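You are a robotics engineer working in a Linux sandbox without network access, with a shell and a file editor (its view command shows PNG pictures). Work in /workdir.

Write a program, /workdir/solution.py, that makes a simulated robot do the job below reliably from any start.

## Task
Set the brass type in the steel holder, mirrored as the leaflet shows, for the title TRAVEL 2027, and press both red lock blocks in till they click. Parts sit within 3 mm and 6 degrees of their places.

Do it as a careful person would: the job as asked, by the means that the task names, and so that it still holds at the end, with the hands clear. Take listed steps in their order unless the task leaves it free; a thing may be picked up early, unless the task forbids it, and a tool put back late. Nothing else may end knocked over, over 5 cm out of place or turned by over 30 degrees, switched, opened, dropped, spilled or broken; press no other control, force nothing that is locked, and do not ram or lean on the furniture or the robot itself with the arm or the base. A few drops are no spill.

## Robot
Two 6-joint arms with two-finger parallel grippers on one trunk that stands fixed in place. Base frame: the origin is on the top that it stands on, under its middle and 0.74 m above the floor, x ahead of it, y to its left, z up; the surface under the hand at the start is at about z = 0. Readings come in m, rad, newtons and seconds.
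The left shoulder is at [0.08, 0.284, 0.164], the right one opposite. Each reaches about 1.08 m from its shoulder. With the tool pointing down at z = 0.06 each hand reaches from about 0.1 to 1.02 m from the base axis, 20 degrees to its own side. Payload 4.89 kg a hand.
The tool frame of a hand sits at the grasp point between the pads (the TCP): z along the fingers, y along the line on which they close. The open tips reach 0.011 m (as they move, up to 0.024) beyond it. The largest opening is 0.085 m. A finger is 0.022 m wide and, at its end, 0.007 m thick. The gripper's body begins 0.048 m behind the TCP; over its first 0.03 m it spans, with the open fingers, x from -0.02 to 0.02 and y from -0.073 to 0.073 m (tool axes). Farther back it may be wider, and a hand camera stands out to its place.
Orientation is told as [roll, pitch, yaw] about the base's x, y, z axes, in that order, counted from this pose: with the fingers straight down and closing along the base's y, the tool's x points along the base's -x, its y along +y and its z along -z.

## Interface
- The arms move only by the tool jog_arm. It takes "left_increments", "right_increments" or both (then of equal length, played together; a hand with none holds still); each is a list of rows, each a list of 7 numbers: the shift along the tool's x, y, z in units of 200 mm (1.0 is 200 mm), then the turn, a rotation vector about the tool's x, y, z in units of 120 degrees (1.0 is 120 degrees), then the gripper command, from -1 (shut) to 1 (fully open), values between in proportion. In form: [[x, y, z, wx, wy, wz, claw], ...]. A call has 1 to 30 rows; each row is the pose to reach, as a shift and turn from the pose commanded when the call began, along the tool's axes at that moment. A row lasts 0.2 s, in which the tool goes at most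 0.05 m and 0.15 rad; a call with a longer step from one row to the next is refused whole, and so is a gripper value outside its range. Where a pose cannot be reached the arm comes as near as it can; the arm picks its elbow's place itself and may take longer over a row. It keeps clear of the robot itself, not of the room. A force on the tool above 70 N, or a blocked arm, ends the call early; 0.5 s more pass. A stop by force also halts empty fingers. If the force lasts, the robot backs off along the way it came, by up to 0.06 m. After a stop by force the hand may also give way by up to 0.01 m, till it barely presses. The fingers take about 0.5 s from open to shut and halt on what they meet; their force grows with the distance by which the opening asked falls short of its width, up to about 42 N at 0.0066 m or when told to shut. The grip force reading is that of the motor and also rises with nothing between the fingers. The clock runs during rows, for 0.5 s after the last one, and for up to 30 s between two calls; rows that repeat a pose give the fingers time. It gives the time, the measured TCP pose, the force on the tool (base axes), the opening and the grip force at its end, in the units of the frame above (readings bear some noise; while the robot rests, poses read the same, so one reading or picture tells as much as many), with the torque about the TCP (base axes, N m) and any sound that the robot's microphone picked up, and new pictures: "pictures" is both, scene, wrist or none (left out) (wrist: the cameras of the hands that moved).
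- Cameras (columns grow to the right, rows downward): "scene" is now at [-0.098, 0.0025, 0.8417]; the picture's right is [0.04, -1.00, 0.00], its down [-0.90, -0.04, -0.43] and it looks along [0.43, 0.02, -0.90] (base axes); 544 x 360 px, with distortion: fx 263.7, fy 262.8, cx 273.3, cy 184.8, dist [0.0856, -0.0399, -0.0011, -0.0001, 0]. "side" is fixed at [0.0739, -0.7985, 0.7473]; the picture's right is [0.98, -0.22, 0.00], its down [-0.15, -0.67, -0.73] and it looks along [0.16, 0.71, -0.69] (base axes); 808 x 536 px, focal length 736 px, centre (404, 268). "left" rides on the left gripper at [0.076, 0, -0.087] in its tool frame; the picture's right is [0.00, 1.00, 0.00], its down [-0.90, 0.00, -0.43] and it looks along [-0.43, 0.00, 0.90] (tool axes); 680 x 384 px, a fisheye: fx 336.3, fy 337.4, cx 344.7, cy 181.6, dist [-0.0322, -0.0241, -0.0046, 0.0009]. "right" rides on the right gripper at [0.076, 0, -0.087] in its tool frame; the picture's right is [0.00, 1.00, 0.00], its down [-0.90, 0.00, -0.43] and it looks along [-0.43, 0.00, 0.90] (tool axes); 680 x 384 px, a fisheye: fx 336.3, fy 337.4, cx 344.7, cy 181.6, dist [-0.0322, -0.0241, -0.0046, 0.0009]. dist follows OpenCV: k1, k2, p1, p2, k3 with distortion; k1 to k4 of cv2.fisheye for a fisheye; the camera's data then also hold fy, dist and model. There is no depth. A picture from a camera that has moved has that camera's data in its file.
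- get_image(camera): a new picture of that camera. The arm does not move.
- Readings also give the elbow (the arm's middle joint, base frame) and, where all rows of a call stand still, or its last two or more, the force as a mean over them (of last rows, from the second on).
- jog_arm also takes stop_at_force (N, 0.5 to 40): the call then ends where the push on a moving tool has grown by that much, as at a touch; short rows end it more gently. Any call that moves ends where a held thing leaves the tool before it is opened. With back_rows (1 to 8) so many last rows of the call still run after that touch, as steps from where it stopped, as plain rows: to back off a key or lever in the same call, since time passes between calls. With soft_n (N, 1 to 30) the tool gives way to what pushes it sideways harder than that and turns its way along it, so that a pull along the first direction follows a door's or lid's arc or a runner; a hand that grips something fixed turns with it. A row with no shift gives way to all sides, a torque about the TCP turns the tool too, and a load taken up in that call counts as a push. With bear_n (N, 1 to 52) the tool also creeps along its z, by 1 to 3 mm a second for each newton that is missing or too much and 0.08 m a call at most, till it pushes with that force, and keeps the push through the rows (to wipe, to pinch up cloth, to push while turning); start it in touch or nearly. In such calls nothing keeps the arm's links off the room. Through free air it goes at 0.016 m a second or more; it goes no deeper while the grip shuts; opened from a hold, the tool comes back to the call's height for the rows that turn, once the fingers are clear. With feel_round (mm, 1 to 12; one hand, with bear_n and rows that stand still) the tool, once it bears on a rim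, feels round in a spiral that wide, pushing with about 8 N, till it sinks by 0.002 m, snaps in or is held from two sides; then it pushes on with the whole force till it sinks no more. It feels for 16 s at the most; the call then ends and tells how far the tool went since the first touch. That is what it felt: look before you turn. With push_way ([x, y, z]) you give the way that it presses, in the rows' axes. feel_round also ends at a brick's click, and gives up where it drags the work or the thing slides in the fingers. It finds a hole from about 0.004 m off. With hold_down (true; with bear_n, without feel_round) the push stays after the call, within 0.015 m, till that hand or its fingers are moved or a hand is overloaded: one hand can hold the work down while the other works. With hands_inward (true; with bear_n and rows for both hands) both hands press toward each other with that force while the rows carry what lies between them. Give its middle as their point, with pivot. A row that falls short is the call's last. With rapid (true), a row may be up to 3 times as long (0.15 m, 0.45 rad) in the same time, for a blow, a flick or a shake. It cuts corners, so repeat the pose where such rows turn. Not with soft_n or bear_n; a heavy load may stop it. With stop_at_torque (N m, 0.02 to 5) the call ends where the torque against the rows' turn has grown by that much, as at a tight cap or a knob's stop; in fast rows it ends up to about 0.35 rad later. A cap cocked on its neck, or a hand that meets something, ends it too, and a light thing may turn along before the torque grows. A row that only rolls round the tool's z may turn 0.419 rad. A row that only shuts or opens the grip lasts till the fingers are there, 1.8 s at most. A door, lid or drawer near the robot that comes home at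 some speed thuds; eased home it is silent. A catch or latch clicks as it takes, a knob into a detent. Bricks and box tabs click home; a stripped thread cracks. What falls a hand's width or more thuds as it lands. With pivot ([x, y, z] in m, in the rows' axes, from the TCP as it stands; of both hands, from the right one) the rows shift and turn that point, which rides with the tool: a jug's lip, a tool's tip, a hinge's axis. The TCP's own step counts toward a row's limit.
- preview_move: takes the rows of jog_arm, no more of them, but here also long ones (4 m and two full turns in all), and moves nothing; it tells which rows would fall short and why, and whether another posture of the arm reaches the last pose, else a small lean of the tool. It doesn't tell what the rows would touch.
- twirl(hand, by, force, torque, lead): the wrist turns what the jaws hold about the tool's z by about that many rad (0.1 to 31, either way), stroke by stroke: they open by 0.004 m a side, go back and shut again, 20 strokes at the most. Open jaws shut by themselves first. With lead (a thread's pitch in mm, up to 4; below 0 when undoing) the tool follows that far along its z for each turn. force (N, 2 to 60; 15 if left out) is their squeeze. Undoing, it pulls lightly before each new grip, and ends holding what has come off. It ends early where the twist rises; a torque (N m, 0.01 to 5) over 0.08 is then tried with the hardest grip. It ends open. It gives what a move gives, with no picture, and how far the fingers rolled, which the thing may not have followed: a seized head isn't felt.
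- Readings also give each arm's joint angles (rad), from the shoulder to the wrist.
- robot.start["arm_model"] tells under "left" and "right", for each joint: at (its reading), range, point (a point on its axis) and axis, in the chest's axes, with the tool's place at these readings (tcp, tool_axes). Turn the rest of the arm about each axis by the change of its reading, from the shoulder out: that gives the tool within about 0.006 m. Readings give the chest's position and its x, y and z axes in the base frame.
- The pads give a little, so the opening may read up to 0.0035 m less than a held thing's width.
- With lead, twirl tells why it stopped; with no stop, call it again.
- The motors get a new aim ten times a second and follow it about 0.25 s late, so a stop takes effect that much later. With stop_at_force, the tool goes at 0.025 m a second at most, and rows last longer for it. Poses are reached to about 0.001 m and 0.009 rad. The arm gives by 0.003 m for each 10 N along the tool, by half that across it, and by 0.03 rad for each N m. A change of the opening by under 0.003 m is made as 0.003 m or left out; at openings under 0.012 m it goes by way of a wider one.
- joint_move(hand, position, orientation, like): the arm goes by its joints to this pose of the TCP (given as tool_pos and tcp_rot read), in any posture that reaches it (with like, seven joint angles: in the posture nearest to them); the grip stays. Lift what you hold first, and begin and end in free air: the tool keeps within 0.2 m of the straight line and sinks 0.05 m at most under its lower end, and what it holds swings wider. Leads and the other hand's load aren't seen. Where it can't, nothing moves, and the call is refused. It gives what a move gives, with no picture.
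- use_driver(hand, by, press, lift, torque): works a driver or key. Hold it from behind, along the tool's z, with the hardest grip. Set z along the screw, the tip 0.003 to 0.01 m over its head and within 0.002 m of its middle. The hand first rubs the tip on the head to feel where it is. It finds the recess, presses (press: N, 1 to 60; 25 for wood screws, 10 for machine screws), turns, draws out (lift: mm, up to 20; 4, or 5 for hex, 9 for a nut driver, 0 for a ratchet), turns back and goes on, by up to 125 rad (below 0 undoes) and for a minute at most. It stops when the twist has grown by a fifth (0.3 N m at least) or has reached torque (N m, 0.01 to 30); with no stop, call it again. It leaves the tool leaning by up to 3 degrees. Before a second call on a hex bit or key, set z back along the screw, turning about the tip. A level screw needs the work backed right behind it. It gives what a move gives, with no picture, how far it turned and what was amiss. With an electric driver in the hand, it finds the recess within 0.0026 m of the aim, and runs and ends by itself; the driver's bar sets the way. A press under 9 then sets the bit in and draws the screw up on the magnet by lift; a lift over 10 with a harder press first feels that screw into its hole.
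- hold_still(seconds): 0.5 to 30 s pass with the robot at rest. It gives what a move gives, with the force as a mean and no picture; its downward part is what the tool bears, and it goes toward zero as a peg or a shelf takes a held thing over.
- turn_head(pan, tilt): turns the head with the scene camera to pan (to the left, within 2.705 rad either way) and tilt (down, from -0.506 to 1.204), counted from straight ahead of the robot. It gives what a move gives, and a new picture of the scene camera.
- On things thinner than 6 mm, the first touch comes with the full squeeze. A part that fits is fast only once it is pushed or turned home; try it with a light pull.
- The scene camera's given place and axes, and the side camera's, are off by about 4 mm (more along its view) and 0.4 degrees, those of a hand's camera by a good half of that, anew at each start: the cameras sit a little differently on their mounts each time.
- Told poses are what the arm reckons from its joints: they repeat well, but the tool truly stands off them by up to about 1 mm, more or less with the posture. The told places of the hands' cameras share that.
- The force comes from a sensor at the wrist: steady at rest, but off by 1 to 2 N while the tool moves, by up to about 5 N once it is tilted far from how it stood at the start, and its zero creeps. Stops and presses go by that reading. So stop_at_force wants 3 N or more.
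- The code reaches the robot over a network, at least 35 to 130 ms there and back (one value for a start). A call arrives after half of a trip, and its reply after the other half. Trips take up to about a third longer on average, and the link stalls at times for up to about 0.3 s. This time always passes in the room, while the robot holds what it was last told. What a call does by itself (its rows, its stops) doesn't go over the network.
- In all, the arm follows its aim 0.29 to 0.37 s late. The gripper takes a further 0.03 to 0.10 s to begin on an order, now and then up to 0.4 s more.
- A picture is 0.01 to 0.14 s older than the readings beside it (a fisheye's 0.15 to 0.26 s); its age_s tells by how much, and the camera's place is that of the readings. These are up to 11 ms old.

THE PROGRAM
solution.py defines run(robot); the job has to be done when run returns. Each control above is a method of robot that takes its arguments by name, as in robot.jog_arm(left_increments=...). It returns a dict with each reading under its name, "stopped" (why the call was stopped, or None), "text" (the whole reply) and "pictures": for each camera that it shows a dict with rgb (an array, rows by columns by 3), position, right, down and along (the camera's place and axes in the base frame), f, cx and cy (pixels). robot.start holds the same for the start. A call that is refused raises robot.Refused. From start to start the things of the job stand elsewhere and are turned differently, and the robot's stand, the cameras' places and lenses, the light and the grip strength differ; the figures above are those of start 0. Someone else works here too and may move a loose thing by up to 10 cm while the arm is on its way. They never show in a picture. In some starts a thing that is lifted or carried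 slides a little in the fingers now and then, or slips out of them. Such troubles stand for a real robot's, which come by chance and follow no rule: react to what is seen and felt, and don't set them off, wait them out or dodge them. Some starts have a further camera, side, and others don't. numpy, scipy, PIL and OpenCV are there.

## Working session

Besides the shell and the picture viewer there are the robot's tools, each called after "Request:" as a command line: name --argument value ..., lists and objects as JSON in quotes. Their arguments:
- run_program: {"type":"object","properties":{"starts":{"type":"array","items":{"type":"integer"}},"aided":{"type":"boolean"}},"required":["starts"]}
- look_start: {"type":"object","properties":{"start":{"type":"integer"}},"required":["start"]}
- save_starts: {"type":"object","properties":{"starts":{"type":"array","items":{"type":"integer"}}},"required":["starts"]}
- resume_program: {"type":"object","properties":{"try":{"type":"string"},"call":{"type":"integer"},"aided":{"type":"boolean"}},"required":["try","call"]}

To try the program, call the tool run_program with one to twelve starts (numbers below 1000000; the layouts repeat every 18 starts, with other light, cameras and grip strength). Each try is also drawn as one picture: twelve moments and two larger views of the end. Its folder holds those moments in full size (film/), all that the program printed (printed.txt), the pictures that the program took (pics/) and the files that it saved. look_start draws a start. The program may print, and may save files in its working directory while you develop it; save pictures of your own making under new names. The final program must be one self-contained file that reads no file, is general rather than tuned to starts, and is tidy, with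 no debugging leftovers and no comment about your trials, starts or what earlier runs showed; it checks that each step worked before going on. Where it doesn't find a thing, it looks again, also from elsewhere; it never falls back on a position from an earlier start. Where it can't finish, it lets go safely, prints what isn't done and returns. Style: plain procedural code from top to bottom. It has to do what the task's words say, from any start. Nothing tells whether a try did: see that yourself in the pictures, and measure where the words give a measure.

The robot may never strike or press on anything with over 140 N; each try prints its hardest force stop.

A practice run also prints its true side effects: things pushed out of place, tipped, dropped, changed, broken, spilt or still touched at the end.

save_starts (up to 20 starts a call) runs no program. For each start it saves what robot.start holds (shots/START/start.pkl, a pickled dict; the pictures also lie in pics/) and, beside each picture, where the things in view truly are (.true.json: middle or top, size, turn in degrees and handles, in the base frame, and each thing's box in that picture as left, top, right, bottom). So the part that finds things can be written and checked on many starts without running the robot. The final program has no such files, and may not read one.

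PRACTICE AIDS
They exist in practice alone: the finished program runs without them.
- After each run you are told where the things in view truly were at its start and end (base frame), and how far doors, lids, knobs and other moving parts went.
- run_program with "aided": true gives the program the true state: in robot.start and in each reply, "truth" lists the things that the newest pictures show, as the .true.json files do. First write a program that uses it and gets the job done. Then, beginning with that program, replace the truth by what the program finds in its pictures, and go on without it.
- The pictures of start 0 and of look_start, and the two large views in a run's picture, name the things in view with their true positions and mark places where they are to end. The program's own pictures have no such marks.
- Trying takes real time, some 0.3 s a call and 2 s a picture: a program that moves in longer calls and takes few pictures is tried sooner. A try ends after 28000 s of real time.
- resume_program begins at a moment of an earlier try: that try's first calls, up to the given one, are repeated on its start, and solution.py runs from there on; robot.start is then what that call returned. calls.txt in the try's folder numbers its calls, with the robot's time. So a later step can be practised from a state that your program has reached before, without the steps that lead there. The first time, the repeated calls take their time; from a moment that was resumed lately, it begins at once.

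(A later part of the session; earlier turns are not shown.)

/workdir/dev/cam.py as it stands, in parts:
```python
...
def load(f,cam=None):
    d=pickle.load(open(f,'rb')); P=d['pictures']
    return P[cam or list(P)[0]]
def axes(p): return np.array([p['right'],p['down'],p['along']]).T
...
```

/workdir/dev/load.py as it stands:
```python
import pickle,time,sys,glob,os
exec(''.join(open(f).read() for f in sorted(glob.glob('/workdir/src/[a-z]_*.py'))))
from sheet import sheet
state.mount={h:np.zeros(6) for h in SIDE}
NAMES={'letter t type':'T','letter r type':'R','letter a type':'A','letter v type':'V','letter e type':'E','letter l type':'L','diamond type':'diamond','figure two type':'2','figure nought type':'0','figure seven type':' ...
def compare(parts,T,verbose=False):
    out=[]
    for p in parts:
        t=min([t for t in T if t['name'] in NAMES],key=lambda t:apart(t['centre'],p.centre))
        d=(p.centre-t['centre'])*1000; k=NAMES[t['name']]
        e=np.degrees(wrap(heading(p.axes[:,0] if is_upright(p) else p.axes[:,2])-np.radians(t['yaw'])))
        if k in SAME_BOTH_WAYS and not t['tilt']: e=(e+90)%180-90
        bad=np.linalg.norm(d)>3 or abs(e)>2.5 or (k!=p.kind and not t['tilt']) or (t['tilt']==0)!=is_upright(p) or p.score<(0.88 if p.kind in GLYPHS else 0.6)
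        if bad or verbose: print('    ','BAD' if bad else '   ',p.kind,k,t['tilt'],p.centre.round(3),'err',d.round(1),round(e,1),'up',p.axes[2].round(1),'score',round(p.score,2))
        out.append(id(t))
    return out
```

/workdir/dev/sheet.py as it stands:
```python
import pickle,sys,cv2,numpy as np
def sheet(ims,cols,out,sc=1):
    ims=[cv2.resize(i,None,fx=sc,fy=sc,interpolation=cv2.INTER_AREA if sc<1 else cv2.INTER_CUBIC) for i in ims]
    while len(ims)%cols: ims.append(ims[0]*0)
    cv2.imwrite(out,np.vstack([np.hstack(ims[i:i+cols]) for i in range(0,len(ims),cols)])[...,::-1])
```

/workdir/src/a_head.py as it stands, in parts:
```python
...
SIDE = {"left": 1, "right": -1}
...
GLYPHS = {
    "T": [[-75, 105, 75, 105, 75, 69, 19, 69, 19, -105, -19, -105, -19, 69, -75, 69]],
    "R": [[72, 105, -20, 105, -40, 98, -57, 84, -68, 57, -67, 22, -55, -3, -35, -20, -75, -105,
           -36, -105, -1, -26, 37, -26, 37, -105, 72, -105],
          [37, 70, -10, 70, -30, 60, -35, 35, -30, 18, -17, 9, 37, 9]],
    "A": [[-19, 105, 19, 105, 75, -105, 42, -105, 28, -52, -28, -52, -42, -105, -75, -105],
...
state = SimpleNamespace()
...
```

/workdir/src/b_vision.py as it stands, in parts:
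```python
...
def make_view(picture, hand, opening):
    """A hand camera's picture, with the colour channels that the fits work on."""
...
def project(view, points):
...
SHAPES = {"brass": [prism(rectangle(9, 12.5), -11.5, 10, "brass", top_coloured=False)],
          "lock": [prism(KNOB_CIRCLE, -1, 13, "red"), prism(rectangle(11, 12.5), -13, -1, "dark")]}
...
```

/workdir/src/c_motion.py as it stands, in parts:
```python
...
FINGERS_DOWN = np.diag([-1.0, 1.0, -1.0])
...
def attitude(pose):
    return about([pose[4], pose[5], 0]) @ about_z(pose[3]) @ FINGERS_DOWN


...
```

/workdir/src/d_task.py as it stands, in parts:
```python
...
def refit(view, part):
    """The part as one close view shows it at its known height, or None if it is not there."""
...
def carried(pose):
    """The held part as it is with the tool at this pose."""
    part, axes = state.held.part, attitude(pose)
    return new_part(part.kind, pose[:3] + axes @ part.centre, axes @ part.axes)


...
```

```bash
cd /workdir/dev && cat > t10.py <<'EOF'
from load import *
import sys
def loadviews(run):
    L=pickle.load(open(f'/workdir/runs/{run}/views.pkl','rb'))
    return L
def mk(e):
    p=dict(e['pic']); p['rgb']=cv2.imdecode(p['rgb'],1)
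    state.mount[e['hand']]=e['mount']
    return make_view(p,e['hand'],e['opening'])
if __name__=='__main__':
  for run in sys.argv[1:]:
    L=loadviews(run); n=0
    for i,e in enumerate(L):
        if e['held'] is not None and e['truth']:
            state.held=e['held']; c=carried(e['pose'])
            T=e['truth']; T=T['things'] if isinstance(T,dict) else T
            ts=[t for t in T if t['name'] in NAMES]
            if not ts: continue
            t=min(ts,key=lambda t:np.linalg.norm(t['centre']-c.centre))
            v=mk(e); s=refit(v,c)
            A=attitude(e['pose'])
            print(run,i,e['hand'][0],round(e['clock'],1),c.kind,'truth-exp(tool)',((t['centre']-c.centre)@A*1000).round(1),'seen-exp(tool)',None if s is None else ((s.centre-c.centre)@A*1000).round(1),t['tilt'],'held',(e['held'].part.centre*1000).round(1), 'mount',(e['mount']*1000).round(1))
            n+=1
            if n>12: break
EOF
python3 t10.py 012_start0 012_start5
```

```text
012_start0 23 l 158.5 T truth-exp(tool) [-0.1  0.1 -0.5] seen-exp(tool) [-2.2 -1.5  0. ] 1 held [ 2.8  0.  25.6] mount [1.9 0.3 2.  0.8 2.6 0. ]
012_start0 25 l 183.6 T truth-exp(tool) [-1.3  0.1  0.4] seen-exp(tool) [-3.1 -1.4 -0. ] 0 held [ 3.  -0.1 25.8] mount [1.9 0.3 2.  0.8 2.6 0. ]
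012_start0 27 l 208.9 T truth-exp(tool) [-1.6 -0.  -0.5] seen-exp(tool) [-2.9 -1.1 -0. ] 0 held [ 2.9 -0.1 25.4] mount [1.9 0.3 2.  0.8 2.6 0. ]
012_start0 29 l 234.1 T truth-exp(tool) [-0.8  0.1  0.4] seen-exp(tool) [-2.8 -1.6  0. ] 0 held [ 2.7  0.  25.6] mount [1.9 0.3 2.  0.8 2.6 0. ]
012_start0 31 l 259.3 T truth-exp(tool) [-1.7 -0.1  0.3] seen-exp(tool) [-2.8 -1.1  0. ] 0 held [ 2.9 -0.  25.7] mount [1.9 0.3 2.  0.8 2.6 0. ]
012_start0 33 l 284.6 T truth-exp(tool) [-1.6 -0.  -0.2] seen-exp(tool) [-2.7 -1.4  0. ] 0 held [ 2.7  0.  25.5] mount [1.9 0.3 2.  0.8 2.6 0. ]
012_start0 35 l 309.9 T truth-exp(tool) [-0.9 -0.2 -0.5] seen-exp(tool) [-2.4 -1.1  0. ] 0 held [ 2.7 -0.  25.5] mount [1.9 0.3 2.  0.8 2.6 0. ]
012_start0 37 l 335.2 T truth-exp(tool) [-1.   0.2 -0. ] seen-exp(tool) [-2.9 -1.8  0. ] 0 held [ 3.  -0.  25.7] mount [1.9 0.3 2.  0.8 2.6 0. ]
012_start0 39 l 360.7 T truth-exp(tool) [-0.9 -0.  -0.6] seen-exp(tool) [-3.1 -1.5 -0. ] 0 held [ 2.7  0.1 25.8] mount [1.9 0.3 2.  0.8 2.6 0. ]
012_start0 41 l 385.9 T truth-exp(tool) [-1.1  0.2 -0.1] seen-exp(tool) [-2.2 -1.4  0. ] 0 held [ 2.7  0.  25.2] mount [1.9 0.3 2.  0.8 2.6 0. ]
012_start0 43 l 411.2 T truth-exp(tool) [-1.4 -0.   0.2] seen-exp(tool) [-2.9 -1.4 -0. ] 0 held [ 2.7 -0.  25.4] mount [1.9 0.3 2.  0.8 2.6 0. ]
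012_start0 45 l 436.3 T truth-exp(tool) [-1.3  0.1  0.1] seen-exp(tool) [-2.8 -1.5  0. ] 0 held [ 2.7  0.  26. ] mount [1.9 0.3 2.  0.8 2.6 0. ]
012_start0 47 l 461.9 T truth-exp(tool) [-1.9  0.3  0.1] seen-exp(tool) [-2.8 -1.2  0. ] 0 held [ 2.9  0.1 25.9] mount [1.9 0.3 2.  0.8 2.6 0. ]
012_start5 23 r 174.2 T truth-exp(tool) [-0.4  0.2 -0.2] seen-exp(tool) [-0.7 -0.4  0. ] 0 held [ 2.6 -0.  25.1] mount [ 1.3  0.3 -0.6 -2.8  0.2  0. ]
012_start5 27 l 228.9 R truth-exp(tool) [-0.4 -0.4 -0.4] seen-exp(tool) [-3.   0.5  0. ] 0 held [-3.4 -0.1 26.1] mount [ 0.9 -0.1  2.8 -0.7  0.9  0. ]
012_start5 29 l 256.1 R truth-exp(tool) [ 0.3 -0.4 -0.1] seen-exp(tool) [ 0.8 -0.1 -0. ] 0 held [ 2.8  0.  25.3] mount [ 0.9 -0.1  2.8 -0.7  0.9  0. ]
012_start5 32 r 305.9 A truth-exp(tool) [ 0.5 -0.2 -0.3] seen-exp(tool) [-0.3 -0.6 -0. ] 1 held [ 3.4  0.1 26.7] mount [ 1.3  0.3 -0.6 -2.8  0.2  0. ]
012_start5 35 r 330.5 V truth-exp(tool) [ 1.2 -0.7  0.1] seen-exp(tool) [-0.3  0.2  0. ] 1 held [-3.2 -0.1 26.1] mount [ 1.3  0.3 -0.6 -2.8  0.2  0. ]
012_start5 39 r 377.1 E truth-exp(tool) [ 0.7  0.2 -0.6] seen-exp(tool) [-0.3  0.3 -0. ] 0 held [-2.6  0.1 25.2] mount [ 1.3  0.3 -0.6 -2.8  0.2  0. ]
012_start5 43 l 445.4 L truth-exp(tool) [-0.6 -0.4 -0.6] seen-exp(tool) [-0.8 -0.   0. ] 0 held [ 3.8  0.1 25.6] mount [ 0.9 -0.1  2.8 -0.7  0.9  0. ]
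012_start5 46 l 466.5 lock truth-exp(tool) [-0.6  0.   0.1] seen-exp(tool) [-0.7  0.2  0. ] 0 held [ 2.6 -0.1 29. ] mount [ 0.9 -0.1  2.8 -0.7  0.9  0. ]
012_start5 49 r 508.6 lock truth-exp(tool) [ 0.  -0.   0.1] seen-exp(tool) [-0.2  0.8  0.1] 0 held [-3.4  0.1 27.2] mount [ 1.3  0.3 -0.6 -2.8  0.2  0. ]
012_start5 51 r 570.3 lock truth-exp(tool) [-0.1  0.  -0. ] seen-exp(tool) [ 0.   0.2 -0. ] 0 held [-2.4  0.1 28.5] mount [ 1.3  0.3 -0.6 -2.8  0.2  0. ]
012_start5 53 r 632.2 lock truth-exp(tool) [ 0.2 -0.6 -0.4] seen-exp(tool) [-0.   0.4 -0.1] 1 held [-2.6 -0.  29. ] mount [ 1.3  0.3 -0.6 -2.8  0.2  0. ]
012_start5 55 r 694.6 lock truth-exp(tool) [ 0.3 -0.5 -0. ] seen-exp(tool) [-0.2  0.9  0.1] 0 held [-3.3  0.  28.5] mount [ 1.3  0.3 -0.6 -2.8  0.2  0. ]
012_start5 57 r 758.5 lock truth-exp(tool) [ 0.1 -0.2 -0.4] seen-exp(tool) [-0.1  0.9  0. ] 0 held [-3.6  0.  28.9] mount [ 1.3  0.3 -0.6 -2.8  0.2  0. ]
```

```bash
cd /workdir && grep -n "" runs/012_start5/calls.txt | awk 'NR>=150 && NR<=215' | cut -c1-220
```

```text
150:150 308.8 s jog_arm
151:151 309.8 s jog_arm
152:152 311.5 s jog_arm
153:153 313.1 s jog_arm
154:154 314.5 s jog_arm
155:155 315.5 s jog_arm
156:156 315.5 s preview_move
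157:157 315.6 s preview_move
158:158 318.5 s jog_arm
159:159 319.5 s jog_arm
160:160 321.1 s jog_arm
161:161 322.2 s jog_arm
162:162 323.4 s jog_arm
163:163 327.7 s jog_arm
164:164 330.5 s jog_arm
165:165 331.5 s jog_arm
166:166 333.4 s jog_arm
167:167 334.4 s jog_arm
168:168 335.9 s jog_arm
169:169 337.6 s jog_arm
170:170 339.0 s jog_arm
171:171 339.9 s jog_arm
172:172 340.0 s preview_move
173:173 340.0 s preview_move
174:174 340.1 s preview_move
175:175 340.1 s preview_move
176:176 340.2 s preview_move
177:177 340.2 s preview_move
178:178 340.3 s preview_move
179:179 340.3 s preview_move
180:180 340.4 s preview_move
181:181 340.4 s preview_move
182:182 340.5 s preview_move
183:183 340.5 s preview_move
184:184 344.1 s jog_arm
185:185 345.1 s jog_arm
186:186 346.6 s jog_arm
187:187 347.8 s jog_arm
188:188 348.9 s jog_arm
189:189 349.0 s preview_move
190:190 353.5 s jog_arm
191:191 354.5 s jog_arm
192:192 356.6 s jog_arm
193:193 357.8 s jog_arm
194:194 359.0 s jog_arm
195:195 359.9 s jog_arm
196:196 360.0 s preview_move
197:197 360.0 s preview_move
198:198 364.4 s jog_arm
199:199 366.1 s jog_arm
200:200 367.1 s jog_arm
201:201 368.7 s jog_arm
202:202 369.9 s jog_arm
203:203 371.0 s jog_arm
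204:204 375.4 s jog_arm
205:205 377.1 s jog_arm
206:206 378.1 s jog_arm
207:207 380.4 s jog_arm
208:208 381.3 s jog_arm
209:209 382.9 s jog_arm
210:210 384.1 s jog_arm
211:211 385.4 s jog_arm
212:212 386.4 s jog_arm
213:213 390.8 s jog_arm
214:214 395.1 s jog_arm
215:215 399.1 s jog_arm
```

```bash
cd /workdir/dev && cat > t11.py <<'EOF'
from t10 import *
def overlay(v,parts,cols=((0,255,0),(255,0,255),(0,255,255)),c=None,half=70,S=4):
    img=cv2.resize(v.picture['rgb'],None,fx=S,fy=S,interpolation=cv2.INTER_CUBIC)
    for p,col in zip(parts,cols):
        if p is None: continue
        if p.kind in GLYPHS:
            for line in GLYPHS[p.kind]:
                q=np.c_[np.reshape(line,(-1,2))*1e-4,np.full(len(line)//2,.0115)]
                cv2.polylines(img,[np.int32((project(v,p.centre+q@p.axes.T)+.5)*S)],True,col,1)
        else:
            for ch,sm in SHAPES['lock' if p.kind=='lock' else 'brass']:
                for q in project(v,p.centre+sm[:,0]@p.axes.T): cv2.circle(img,tuple(int(x) for x in (q+.5)*S),2,col,-1)
    c=project(v,parts[0].centre) if c is None else c
    x,y=int(c[0]),int(c[1]); x=np.clip(x,half,680-half); y=np.clip(y,half,384-half)
    return img[(y-half)*S:(y+half)*S,(x-half)*S:(x+half)*S]
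if __name__=='__main__':
    ims=[]
    for run,i in [('012_start5',27),('012_start5',29),('012_start0',25)]:
        e=loadviews(run)[i]; state.held=e['held']; c=carried(e['pose']); v=mk(e); s=refit(v,c)
        ims.append(overlay(v,[c,s])); print(e['pic'].keys(),e['pic'].get('age_s'))
    cv2.imwrite('/tmp/a.png',np.hstack(ims)[...,::-1])
EOF
python3 t11.py
```

```text
dict_keys(['position', 'right', 'down', 'along', 'f', 'cx', 'cy', 'fy', 'dist', 'model', 'age_s', 'rgb']) 0.222
dict_keys(['position', 'right', 'down', 'along', 'f', 'cx', 'cy', 'fy', 'dist', 'model', 'age_s', 'rgb']) 0.207
dict_keys(['position', 'right', 'down', 'along', 'f', 'cx', 'cy', 'fy', 'dist', 'model', 'age_s', 'rgb']) 0.25
```

View /tmp/a.png

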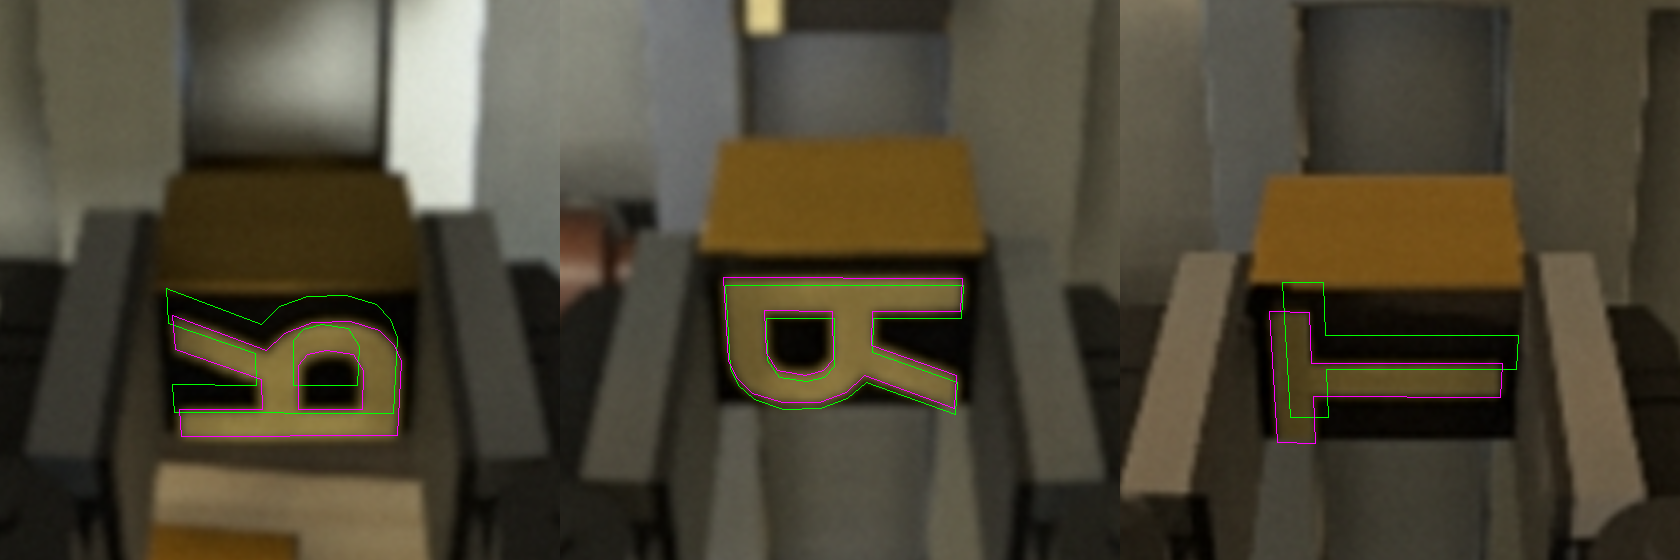

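```bash
cd /workdir/dev && cat > t12.py <<'EOF'
from t10 import *
for run in sys.argv[1:]:
    for i,e in enumerate(loadviews(run)):
        A=attitude(e['pose']); p=e['pic']
        if 20<i<48: print(i,e['hand'][0],((np.array(p['position'])-e['pose'][:3])@A*1000).round(2),(np.array(p['right'])@A).round(4),(np.array(p['along'])@A).round(4),(e['pose']*[1000,1000,1000,57.3,57.3,57.3]).round(1),e['opening'],p['cx'],p['cy'],p['f'])
EOF
python3 t12.py 012_start5
```

```text
21 l [ 75.38  -1.17 -87.55] [ 5.e-04  1.e+00 -2.e-04] [-4.294e-01  3.000e-04  9.032e-01] [ 2.274e+02  2.690e+01  1.495e+02 -1.786e+02 -1.000e-01  1.000e-01] 0.0852 344.7 181.6 336.3
22 r [ 75.93  -0.11 -86.4 ] [ 5.e-04  1.e+00 -8.e-04] [-4.310e-01  9.000e-04  9.024e-01] [233.6 362.3  86.8  34.8   0.    0. ] 0.0316 344.7 181.6 336.3
23 r [ 75.31  -0.44 -86.2 ] [3.e-04 1.e+00 2.e-04] [-4.296e-01 -1.000e-04  9.029e-01] [ 2.17e+02  7.49e+01  9.69e+01 -8.35e+01 -2.00e-01 -1.00e-01] 0.0252 344.7 181.6 336.3
24 r [ 75.53  -0.39 -86.5 ] [ 2.e-04  1.e+00 -3.e-04] [-4.302e-01  3.000e-04  9.027e-01] [ 2.167e+02  7.850e+01  8.740e+01 -8.400e+01 -2.000e-01 -1.000e-01] 0.0324 344.7 181.6 336.3
25 l [ 77.18  -0.64 -87.55] [ 5.e-04  1.e+00 -6.e-04] [-4.308e-01  9.000e-04  9.024e-01] [ 2.234e+02 -2.743e+02  9.620e+01 -9.000e+01  1.000e-01 -1.000e-01] 0.0316 344.7 181.6 336.3
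26 l [ 76.88  -0.44 -87.55] [ 7.e-04  1.e+00 -4.e-04] [-4.304e-01  7.000e-04  9.026e-01] [ 2.214e+02 -2.739e+02  9.530e+01 -9.000e+01  1.000e-01 -1.000e-01] 0.0316 344.7 181.6 336.3
27 l [ 74.3   0.2 -87.4] [7.0000e-04 1.0001e+00 9.0000e-04] [-4.314e-01 -6.000e-04  9.022e-01] [ 2.19e+02  5.71e+01  9.57e+01  9.60e+01 -0.00e+00  1.00e-01] 0.0252 344.7 181.6 336.3
28 l [ 75.66  -1.43 -87.61] [5.0e-04 1.0e+00 1.1e-03] [-4.288e-01 -8.000e-04  9.034e-01] [  67.9  144.    87.2 -155.    -0.2    0.2] 0.0324 344.7 181.6 336.3
29 l [ 76.81  -0.4  -87.78] [ 1.0e-04  1.0e+00 -1.3e-03] [-0.4299  0.0012  0.9029] [ 2.198e+02  5.810e+01  9.720e+01 -8.400e+01 -3.000e-01  1.000e-01] 0.0256 344.7 181.6 336.3
30 l [ 77.09  -0.29 -87.7 ] [ 1.0000e-03  1.0001e+00 -2.1000e-03] [-0.4303  0.0023  0.9027] [ 2.191e+02  6.020e+01  8.690e+01 -8.420e+01 -0.000e+00  2.000e-01] 0.0324 344.7 181.6 336.3
31 r [ 75.93   0.48 -86.45] [-4.e-04  1.e+00  3.e-04] [-4.312e-01 -5.000e-04  9.023e-01] [ 1.589e+02  2.691e+02  9.590e+01  8.970e+01  1.000e-01 -2.000e-01] 0.0324 344.7 181.6 336.3
32 r [ 75.62  -0.55 -86.31] [ 1.e-03  1.e+00 -1.e-04] [-4.301e-01  5.000e-04  9.027e-01] [ 2.214e+02  3.830e+01  9.740e+01 -8.370e+01 -2.000e-01 -3.000e-01] 0.0252 344.7 181.6 336.3
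33 r [ 75.47  -0.34 -86.6 ] [ 1.e-04  1.e+00 -1.e-04] [-4.302e-01  3.000e-04  9.028e-01] [ 2.211e+02  4.170e+01  8.760e+01 -8.400e+01  0.000e+00 -1.000e-01] 0.0324 344.7 181.6 336.3
34 r [ 75.47  -0.43 -86.35] [ 1.4e-03  1.0e+00 -3.0e-04] [-4.301e-01  9.000e-04  9.028e-01] [ 2.210e+02 -1.698e+02  9.520e+01 -9.010e+01  1.000e-01 -3.000e-01] 0.0324 344.7 181.6 336.3
35 r [ 75.78   0.23 -86.43] [ 1.000e-03  9.999e-01 -4.000e-04] [-4.300e-01  8.000e-04  9.028e-01] [ 2.234e+02  2.070e+01  9.720e+01  9.610e+01  4.000e-01 -1.000e-01] 0.0252 344.7 181.6 336.3
36 r [ 75.51   0.29 -86.33] [4.0000e-04 1.0001e+00 2.0000e-04] [-0.4306 -0.      0.9025] [ 2.232e+02  2.470e+01  8.800e+01  9.600e+01  2.000e-01 -1.000e-01] 0.0324 344.7 181.6 336.3
37 r [ 7.550e+01  2.000e-02 -8.645e+01] [1.2e-03 1.0e+00 4.0e-04] [-4.301e-01  1.000e-04  9.028e-01] [169.5 356.3  87.1 147.7   6.5  10.1] 0.0252 344.7 181.6 336.3
38 r [ 76.02  -0.27 -86.6 ] [ 7.e-04  1.e+00 -1.e-03] [-0.4298  0.0012  0.9029] [ 68.5 146.3  86.4 -25.1  -0.2  -0.2] 0.0329 344.7 181.6 336.3
39 r [ 75.68   0.51 -86.48] [8.0e-04 1.0e+00 1.6e-03] [-0.4306 -0.0012  0.9025] [ 2.254e+02  3.200e+00  9.660e+01  9.590e+01 -2.000e-01 -2.000e-01] 0.0252 344.7 181.6 336.3
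40 r [ 75.98   0.7  -86.47] [-0.001   1.      0.0012] [-0.4307 -0.0017  0.9025] [ 2.247e+02  7.900e+00  8.710e+01  9.600e+01 -2.000e-01 -2.000e-01] 0.0324 344.7 181.6 336.3
41 l [ 77.14  -0.53 -87.6 ] [-1.e-04  1.e+00 -8.e-04] [-4.293e-01  7.000e-04  9.032e-01] [ 121.  -296.5   85.7  -83.     0.     0. ] 0.0252 344.7 181.6 336.3
42 l [ 77.13   0.15 -87.23] [ 7.0e-04  1.0e+00 -1.1e-03] [-0.4312  0.0012  0.9023] [  72.  -148.5   86.7  -64.7   -0.2    0. ] 0.0329 344.7 181.6 336.3
43 l [ 76.66  -0.33 -87.4 ] [ 2.0e-04  1.0e+00 -1.6e-03] [-0.4308  0.0016  0.9024] [ 2.277e+02 -1.520e+01  9.600e+01 -8.380e+01 -0.000e+00  1.000e-01] 0.0252 344.7 181.6 336.3
44 l [ 77.    -0.47 -87.65] [ 3.0e-04  1.0e+00 -1.5e-03] [-0.4297  0.0015  0.9031] [ 2.27e+02 -1.14e+01  8.72e+01 -8.38e+01 -1.00e-01  1.00e-01] 0.0324 344.7 181.6 336.3
45 l [ 76.96  -0.54 -87.59] [ 5.e-04  1.e+00 -1.e-04] [-4.301e-01  3.000e-04  9.028e-01] [ 1.591e+02 -2.794e+02  9.970e+01 -9.000e+01 -3.000e-01 -1.000e-01] 0.0283 344.7 181.6 336.3
46 l [ 76.87  -0.43 -87.55] [ 9.0e-04  1.0e+00 -1.1e-03] [-0.4293  0.0013  0.9032] [ 2.292e+02 -2.990e+01  9.710e+01 -8.360e+01 -1.000e-01 -1.000e-01] 0.0163 344.7 181.6 336.3
47 l [ 77.07  -0.62 -87.76] [ 8.0e-04  1.0e+00 -1.2e-03] [-0.43    0.0015  0.9029] [ 2.292e+02 -3.080e+01  8.670e+01 -8.210e+01 -1.000e-01 -1.000e-01] 0.024 344.7 181.6 336.3
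```

```bash
cd /workdir/dev && cat > t12.py <<'EOF'
from t10 import *
np.set_printoptions(suppress=True,linewidth=200)
for run in sys.argv[1:]:
  for h in 'lr':
    for i,e in enumerate(loadviews(run)):
        A=attitude(e['pose']); p=e['pic']
        if i<32 and e['hand'][0]==h: print(i,e['hand'][0],((np.array(p['position'])-e['pose'][:3]-A@[.076,0,-.087])*1000).round(2),(np.array(p['right'])@A).round(4),(np.array(p['along'])@A).round(4),(e['pose']*[1000,1000,1000,57.3,57.3,57.3]).round(1))
EOF
python3 t12.py 012_start5 012_start0
```

```text
11 l [-0.47  0.83  0.65] [ 0.0005  1.     -0.0007] [-0.4297  0.0009  0.903 ] [220.9 140.2 134.5 -90.1  -0.1   0. ]
12 l [-0.37  0.83  0.55] [ 0.0007  1.     -0.0002] [-0.4295  0.0005  0.9031] [220.5  60.4 134.5 -90.1  -0.1   0. ]
13 l [-0.57  0.83  0.65] [ 0.0008  1.     -0.0004] [-0.4295  0.0008  0.9031] [220.6 -20.  134.3 -90.1  -0.1   0. ]
14 l [-0.67  1.03  0.55] [ 0.0006  1.     -0.0004] [-0.4295  0.0007  0.9031] [ 220.8 -100.4  134.7  -90.1   -0.1    0. ]
15 l [-0.67  1.13  0.75] [ 0.0004  1.     -0.0002] [-0.4297  0.0004  0.903 ] [ 220.7 -180.1  134.3  -90.1   -0.1    0. ]
16 l [-0.27  0.73  0.65] [ 0.0008  1.     -0.0001] [-0.4295  0.0005  0.9032] [ 220.3 -259.6  134.5  -90.1   -0.1    0. ]
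17 l [-0.37  0.83  0.65] [ 0.0007  1.     -0.0004] [-0.4296  0.0006  0.9031] [ 220.7 -339.3  134.6  -90.1   -0.1    0. ]
18 l [-0.28  1.63  0.55] [-0.0004  1.     -0.0003] [-0.4316  0.      0.9021] [247.7  60.1  96.8  84.9  -0.1   0. ]
19 l [-0.21  1.13  0.4 ] [ 0.001   0.9999 -0.001 ] [-0.4316  0.0013  0.9021] [261.5  26.8 149.3  -1.    0.    0. ]
20 l [-0.5   1.12  0.5 ] [ 0.0006  1.     -0.001 ] [-0.4313  0.0012  0.9022] [243.   -5.6  96.3 -92.7   0.2  -0.1]
21 l [-0.65  1.15  0.55] [ 0.0005  1.     -0.0002] [-0.4294  0.0003  0.9032] [ 227.4   26.9  149.5 -178.6   -0.1    0.1]
25 l [-0.64  1.17  0.55] [ 0.0005  1.     -0.0006] [-0.4308  0.0009  0.9024] [ 223.4 -274.3   96.2  -90.     0.1   -0.1]
26 l [-0.44  0.87  0.55] [ 0.0007  1.     -0.0004] [-0.4304  0.0007  0.9026] [ 221.4 -273.9   95.3  -90.     0.1   -0.1]
27 l [-0.38  1.67  0.4 ] [0.0007 1.0001 0.0009] [-0.4314 -0.0006  0.9022] [219.   57.1  95.7  96.   -0.    0.1]
28 l [-0.91  1.16  0.6 ] [0.0005 1.     0.0011] [-0.4288 -0.0008  0.9034] [  67.9  144.    87.2 -155.    -0.2    0.2]
29 l [-0.48  0.77  0.78] [ 0.0001  1.     -0.0013] [-0.4299  0.0012  0.9029] [219.8  58.1  97.2 -84.   -0.3   0.1]
30 l [-0.4   1.05  0.7 ] [ 0.001   1.0001 -0.0021] [-0.4303  0.0023  0.9027] [219.1  60.2  86.9 -84.2  -0.    0.2]
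0 r [-0.31 -0.07 -0.45] [0.0004 1.     0.0006] [-0.4316 -0.0004  0.902 ] [ 219.6 -139.4  134.8   89.8   -0.1    0. ]
1 r [-0.21 -0.07 -0.65] [0.0002 1.     0.    ] [-0.4312  0.      0.9022] [219.9 -59.6 134.9  89.8  -0.1   0. ]
2 r [-0.11  0.23 -0.75] [ 0.0001  1.     -0.0002] [-0.431   0.0002  0.9023] [219.4  20.5 135.   89.8  -0.1   0. ]
3 r [-0.31  0.03 -0.65] [-0.0002  1.     -0.0002] [-0.4313  0.0001  0.9022] [219.4 100.3 134.3  89.8  -0.1   0. ]
4 r [-0.41  0.23 -0.65] [-0.0001  1.      0.0001] [-0.4315 -0.0002  0.9021] [220.  179.8 134.2  89.8  -0.1   0. ]
5 r [-0.41  0.33 -0.85] [0.0001 1.     0.0001] [-0.4313 -0.0001  0.9022] [219.9 260.  134.7  89.8  -0.1   0. ]
6 r [-0.21 -0.07 -0.45] [-0.0003  1.     -0.0002] [-0.4311  0.      0.9022] [219.7 340.1 134.   89.8  -0.1   0. ]
7 r [-0.82 -0.24 -0.45] [0.0006 1.     0.002 ] [-0.43   -0.0014  0.9028] [149.   30.7  97.3 190.4  -0.2  -0.2]
8 r [-0.26  0.1  -0.45] [-0.0001  1.0001 -0.0003] [-0.4304  0.0002  0.9026] [177.1  53.2 149.8 104.5  -0.1  -0.3]
9 r [ 0.05 -0.25 -0.35] [-0.0001  1.0001 -0.0012] [-0.431   0.001   0.9024] [213.6  43.3  96.8  12.9  -0.1   0.1]
10 r [-0.23 -0.54 -0.75] [ 0.0009  1.     -0.0018] [-0.4299  0.002   0.903 ] [186.2  20.4 150.3 -73.1  -0.1   0.1]
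22 r [ 0.12 -0.05 -0.6 ] [ 0.0005  1.     -0.0008] [-0.431   0.0009  0.9024] [233.6 362.3  86.8  34.8   0.    0. ]
23 r [-0.36 -0.73 -0.8 ] [0.0003 1.     0.0002] [-0.4296 -0.0001  0.9029] [217.   74.9  96.9 -83.5  -0.2  -0.1]
24 r [-0.34 -0.51 -0.5 ] [ 0.0002  1.     -0.0003] [-0.4302  0.0003  0.9027] [216.7  78.5  87.4 -84.   -0.2  -0.1]
31 r [-0.47  0.07 -0.55] [-0.0004  1.      0.0003] [-0.4312 -0.0005  0.9023] [158.9 269.1  95.9  89.7   0.1  -0.2]
11 l [-1.03 -0.9   0.6 ] [0.0018 1.     0.0012] [-0.43   -0.0003  0.9028] [219.7 140.1 135.2 -90.1   0.    0.2]
12 l [-0.88 -1.1   0.4 ] [0.0003 1.     0.0012] [-0.43   -0.001   0.9028] [219.8  59.8 135.1 -90.    0.    0.2]
13 l [-0.88 -1.1   0.6 ] [0.0001 1.     0.0012] [-0.4297 -0.001   0.9029] [219.5 -20.1 135.3 -90.    0.    0.2]
14 l [-1.58 -1.2   0.6 ] [0.     1.     0.0013] [-0.4299 -0.0012  0.9029] [220.5 -99.8 134.6 -90.    0.    0.2]
15 l [-1.18 -1.    0.8 ] [-0.0001  1.      0.0014] [-0.43   -0.0013  0.9028] [ 219.7 -180.1  135.   -90.     0.     0.2]
16 l [-1.28 -1.1   0.8 ] [0.     1.     0.0012] [-0.43   -0.0011  0.9028] [ 219.9 -259.9  135.4  -90.     0.     0.2]
17 l [-1.18 -1.2   0.5 ] [-0.0003  1.      0.0016] [-0.4298 -0.0016  0.903 ] [ 219.6 -340.2  135.3  -90.     0.     0.2]
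18 l [-1.06 -0.65  0.7 ] [ 0.0002  1.     -0.0019] [-0.4307  0.0018  0.9025] [223.   -0.9  96.9  77.   -0.2   0.2]
19 l [-0.76 -1.05  0.6 ] [ 0.0008  1.0001 -0.0006] [-0.4289  0.0009  0.9034] [232.8 -35.4 150.2  -9.   -0.1   0. ]
20 l [-1.34 -1.07  0.5 ] [0.0006 1.0001 0.0008] [-0.4301 -0.0005  0.9028] [ 209.8  -65.4   96.9 -100.7    0.     0. ]
21 l [-1.6  -0.74  0.45] [ 0.0008  1.0001 -0.0007] [-0.4311  0.001   0.9024] [ 199.2  -30.8  150.5 -186.5   -0.1    0.1]
22 l [-0.88 -0.45  0.6 ] [ 0.0001  1.     -0.0019] [-0.4302  0.0018  0.9027] [219.4 165.3  94.7  90.1  -0.2  -0.1]
23 l [-1.25 -1.1   0.72] [0.0007 1.     0.0017] [-0.4302 -0.0012  0.9028] [196.   16.3  97.1 -88.9   0.1   0.1]
24 l [-1.   -0.59  0.4 ] [ 0.0002  1.     -0.0001] [-0.4304  0.0002  0.9027] [ 72.7 145.5  87.2  25.    0.    0.3]
25 l [-1.21 -1.28  0.5 ] [0.0013 1.     0.0016] [-0.4308 -0.001   0.9024] [195.9  16.3  97.2 -88.9   0.   -0.2]
26 l [-0.82 -0.77  0.45] [ 0.0002  1.     -0.0006] [-0.4295  0.0006  0.9032] [ 73.  145.1  87.3  24.8   0.2   0.2]
27 l [-0.95 -0.98  0.7 ] [0.001  1.     0.0019] [-0.4309 -0.0014  0.9024] [196.1  16.7  96.9 -88.8   0.   -0.1]
28 l [-0.73 -0.57  0.65] [0.0015 1.     0.0005] [-0.4283  0.0002  0.9037] [ 72.8 145.7  87.5  25.    0.2  -0.1]
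29 l [-1.36 -1.23  0.6 ] [0.0013 1.     0.002 ] [-0.4293 -0.0012  0.9032] [195.9  16.2  97.  -88.7  -0.2  -0. ]
30 l [-0.63 -0.35  0.48] [-0.      1.     -0.0011] [-0.4287  0.0009  0.9034] [ 72.5 145.5  87.5  25.1   0.1  -0. ]
31 l [-0.94 -1.16  0.45] [0.0004 1.     0.0008] [-0.4301 -0.0005  0.9027] [196.2  16.9  97.  -88.9  -0.1   0.1]
0 r [ 0.29 -0.34 -0.77] [ 0.001   1.     -0.0015] [-0.4306  0.0018  0.9025] [ 220.4 -140.5  135.2   90.1    0.2   -0.2]
1 r [ 0.21 -0.14 -0.47] [ 0.0001  1.     -0.0015] [-0.4303  0.0015  0.9027] [219.9 -60.6 134.4  90.1   0.2  -0.1]
2 r [ 0.01  0.16 -0.67] [ 0.0005  1.     -0.0015] [-0.4309  0.0016  0.9024] [220.   19.6 135.1  90.1   0.2  -0.1]
3 r [ 0.38 -0.1  -0.7 ] [ 0.0012  1.     -0.002 ] [-0.4304  0.0023  0.9027] [219.5  99.  135.2  90.1   0.   -0.1]
4 r [ 0.18  0.   -0.6 ] [ 0.0014  1.     -0.0021] [-0.4303  0.0025  0.9026] [219.9 179.5 134.2  90.1   0.   -0.1]
5 r [ 0.48  0.   -0.7 ] [ 0.0015  1.     -0.0021] [-0.4304  0.0026  0.9026] [218.9 258.9 135.1  90.1   0.   -0.1]
6 r [ 0.38  0.   -0.6 ] [ 0.0016  1.     -0.0021] [-0.4303  0.0025  0.9026] [219.2 339.7 134.6  90.1   0.   -0.1]
7 r [ 0.02 -0.36 -0.8 ] [ 0.0007  1.     -0.0006] [-0.4316  0.0009  0.9021] [186.7 -29.7  97.1 181.2   0.    0. ]
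8 r [ 0.   -0.12 -0.7 ] [ 0.0008  1.     -0.0009] [-0.4307  0.0011  0.9025] [218.5 -12.  150.1  95.3   0.    0. ]
9 r [ 0.52 -0.38 -0.65] [0.0007 1.     0.0004] [-0.4282 -0.      0.9037] [252.6 -27.1  97.4   3.5   0.1  -0.1]
10 r [ 0.31 -0.63 -0.5 ] [-0.0001  1.      0.0019] [-0.4309 -0.0016  0.9025] [221.9 -45.6 149.9 -82.2   0.2  -0.1]
```

```bash
cd /workdir/dev && cat > t13.py <<'EOF'
from t10 import *
np.set_printoptions(suppress=True,linewidth=200)
for s in range(18):
    S=pickle.load(open(f'/workdir/shots/{s}/start.pkl','rb'))
    out=[]
    for h in SIDE:
        A=Rotation.from_euler('xyz',S[h+'_tcp_rot']).as_matrix()@FINGERS_DOWN
        p=S['pictures'][h]
        out+=[((np.array(p['position'])-S[h+'_tool_pos'])@A*1000).round(1),(np.array(p['along'])@A).round(3),p['f'],p['cx'],p['cy']]
    print(s,*out)
for run in ['012_start5','012_start0']:
  for h in SIDE:
    L=[e for e in loadviews(run) if e['hand']==h]
    M=np.vstack([np.c_[attitude(e['pose']),np.eye(3)] for e in L]); b=np.concatenate([np.array(e['pic']['position'])-e['pose'][:3] for e in L])
    x=np.linalg.lstsq(np.vstack([M,[[0,0,1,0,0,0]]]),np.r_[b,-.087],rcond=None)[0]
    print(run,h,(x*1000).round(2),((b-M@x).reshape(-1,3).std(0)*1000).round(2))
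EOF
python3 t13.py
```

```text
0 [ 77.1  -0.7 -87.4] [-0.429 -0.     0.903] 336.3 344.7 181.6 [ 75.3  -0.5 -86.2] [-0.429  0.     0.903] 336.3 344.7 181.6
1 [ 74.5   0.1 -87.3] [-0.43   0.002  0.903] 336.3 344.7 181.6 [ 75.8   0.4 -86.4] [-0.431  0.002  0.902] 336.3 344.7 181.6
2 [ 75.    0.7 -87.3] [-0.43   0.001  0.903] 336.3 344.7 181.6 [ 76.1   0.4 -86. ] [-0.431  0.001  0.902] 336.3 344.7 181.6
3 [ 75.   -0.9 -87.4] [-0.43  -0.     0.903] 336.3 344.7 181.6 [ 75.4   0.2 -86.5] [-0.43  -0.001  0.903] 336.3 344.7 181.6
4 [ 76.1   1.  -87.6] [-0.431 -0.     0.903] 336.3 344.7 181.6 [ 76.5  -0.2 -86.4] [-0.431  0.     0.902] 336.3 344.7 181.6
5 [ 76.1   1.1 -87.6] [-0.431  0.001  0.902] 336.3 344.7 181.6 [ 76.   -0.  -86.2] [-0.431 -0.     0.903] 336.3 344.7 181.6
6 [ 74.5  -0.7 -87.7] [-0.429  0.002  0.903] 336.3 344.7 181.6 [ 75.5   0.2 -86.3] [-0.43   0.002  0.903] 336.3 344.7 181.6
7 [ 76.3   0.8 -87.6] [-0.431  0.001  0.902] 336.3 344.7 181.6 [ 75.9  -0.1 -86.5] [-0.43   0.     0.903] 336.3 344.7 181.6
8 [ 74.7  -0.7 -87.8] [-0.43  -0.     0.903] 336.3 344.7 181.6 [ 75.6  -0.1 -86.3] [-0.43   0.001  0.903] 336.3 344.7 181.6
9 [ 74.5  -0.7 -87.6] [-0.43  -0.001  0.903] 336.3 344.7 181.6 [ 75.2   0.5 -86.3] [-0.43   0.     0.903] 336.3 344.7 181.6
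10 [ 75.2  -0.8 -87.4] [-0.431  0.     0.902] 336.3 344.7 181.6 [ 75.9   0.1 -86.4] [-0.43   0.     0.903] 336.3 344.7 181.6
11 [ 77.2   0.4 -87.3] [-0.432 -0.002  0.902] 336.3 344.7 181.6 [ 75.8  -0.4 -86.2] [-0.431 -0.001  0.902] 336.3 344.7 181.6
12 [ 74.6  -0.9 -87.4] [-0.431  0.     0.902] 336.3 344.7 181.6 [ 75.3   0.  -86.1] [-0.432  0.001  0.902] 336.3 344.7 181.6
13 [ 75.2  -1.4 -87.7] [-0.43  -0.002  0.902] 336.3 344.7 181.6 [ 75.5   0.3 -86.1] [-0.432 -0.002  0.902] 336.3 344.7 181.6
14 [ 76.6   1.  -87.5] [-0.43   0.001  0.903] 336.3 344.7 181.6 [ 76.3   0.  -86.3] [-0.43   0.     0.903] 336.3 344.7 181.6
15 [ 74.7   0.7 -87.5] [-0.43   0.001  0.903] 336.3 344.7 181.6 [ 76.    0.2 -86.6] [-0.43   0.002  0.903] 336.3 344.7 181.6
16 [ 77.1   0.3 -87.5] [-0.431 -0.     0.902] 336.3 344.7 181.6 [ 75.6  -0.5 -86.4] [-0.43  -0.     0.903] 336.3 344.7 181.6
17 [ 75.    1.4 -87.9] [-0.43   0.     0.903] 336.3 344.7 181.6 [ 75.9   0.  -86.3] [-0.429 -0.     0.903] 336.3 344.7 181.6
012_start5 left [ 75.68  -0.07 -87.    -0.45   1.25   0.58] [0.12 0.14 0.12]
012_start5 right [ 75.68  -0.03 -86.99  -0.39  -0.19  -0.6 ] [0.16 0.14 0.15]
012_start0 left [ 75.68  -0.01 -87.    -1.16  -0.75   0.54] [0.18 0.15 0.17]
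012_start0 right [ 75.72   0.01 -87.     0.26  -0.36  -0.65] [0.14 0.12 0.1 ]
```

```bash
cd /workdir/dev && cat > t14.py <<'EOF'
from t11 import *
L=loadviews('012_start5')
ims=[]
for i in (45,46,47,48):
    e=L[i]; v=mk(e)
    ims.append(cv2.resize(v.picture['rgb'][30:330,170:520],None,fx=2.4,fy=2.4,interpolation=cv2.INTER_CUBIC))
cv2.imwrite('/tmp/a.png',np.vstack([np.hstack(ims[:2]),np.hstack(ims[2:])])[...,::-1])
EOF
python3 t14.py
```

```text
(no output)
```

View /tmp/a.png

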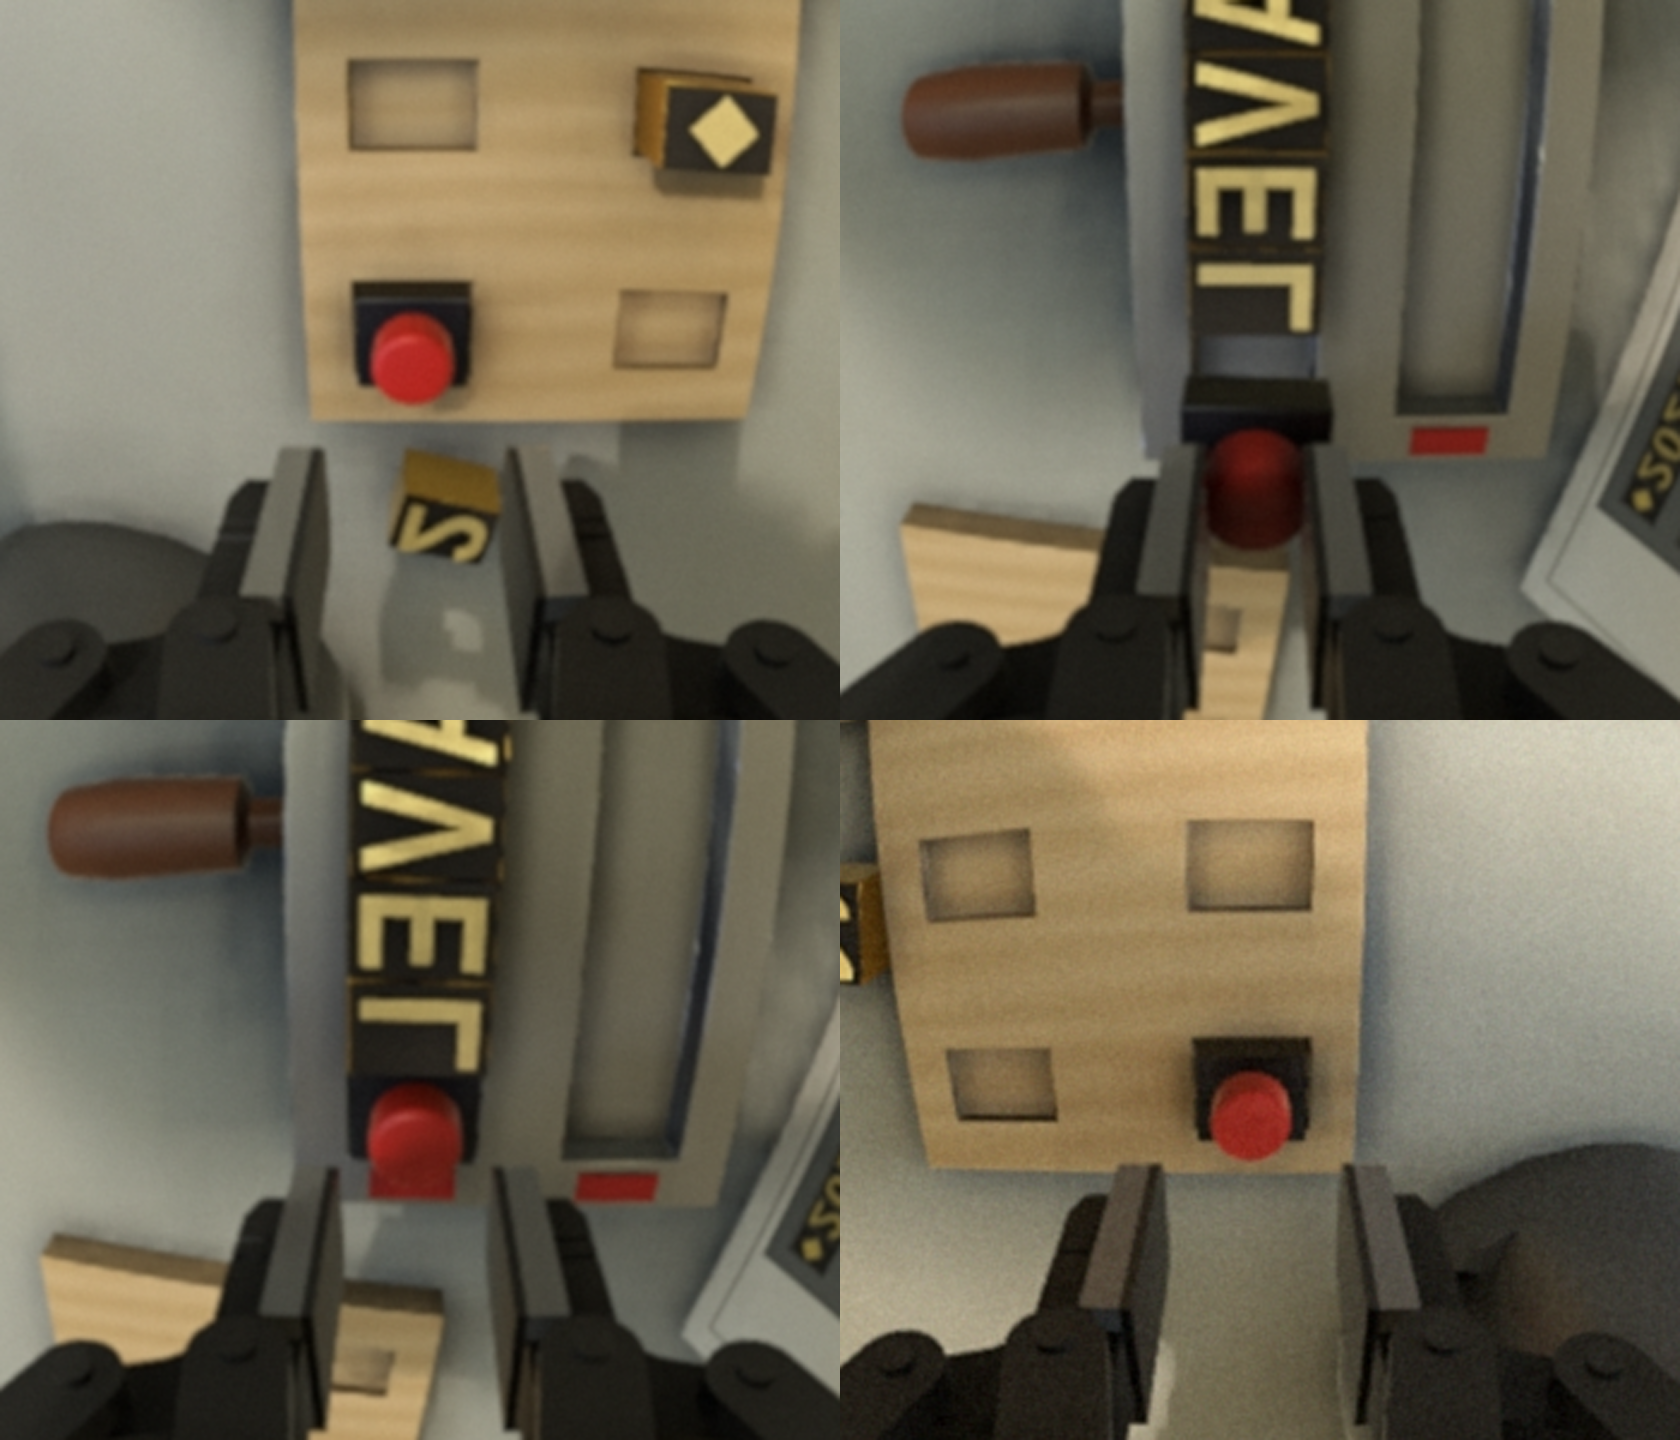

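```bash
cd /workdir && ls *.png dev/*.png /tmp/*.png 2>/dev/null | head -40; ls runs/002_start0/pics runs/003_start0/pics | head -60
```

```text
/tmp/a.png
/tmp/b.png
runs/002_start0/pics:
000_left.json
000_left.png
000_right.json
000_right.png
000_scene.json
000_scene.png
000_side.json
000_side.png
005_right.json
005_right.png

runs/003_start0/pics:
000_left.json
000_left.png
000_right.json
000_right.png
000_scene.json
000_scene.png
000_side.json
000_side.png
005_right.json
005_right.png
007_right.json
007_right.png
009_right.json
009_right.png
011_right.json
011_right.png
014_right.json
014_right.png
016_right.json
016_right.png
018_right.json
018_right.png
020_right.json
020_right.png
023_right.json
023_right.png
025_right.json
025_right.png
027_right.json
027_right.png
```

```bash
cd /workdir && python3 -c "
import cv2,numpy as np
a=cv2.imread('runs/002_start0/pics/005_right.png'); s=cv2.imread('start0/pics/000_scene.png')
a=cv2.resize(a,None,fx=2,fy=2,interpolation=cv2.INTER_CUBIC)
s=cv2.resize(s[60:210,200:390],None,fx=7,fy=7,interpolation=cv2.INTER_CUBIC)
o=np.zeros((a.shape[0]+s.shape[0],1360,3),np.uint8); o[:a.shape[0]]=a; o[a.shape[0]:,:s.shape[1]]=s
cv2.imwrite('/tmp/a.png',o)"
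```

```text
(no output)
```

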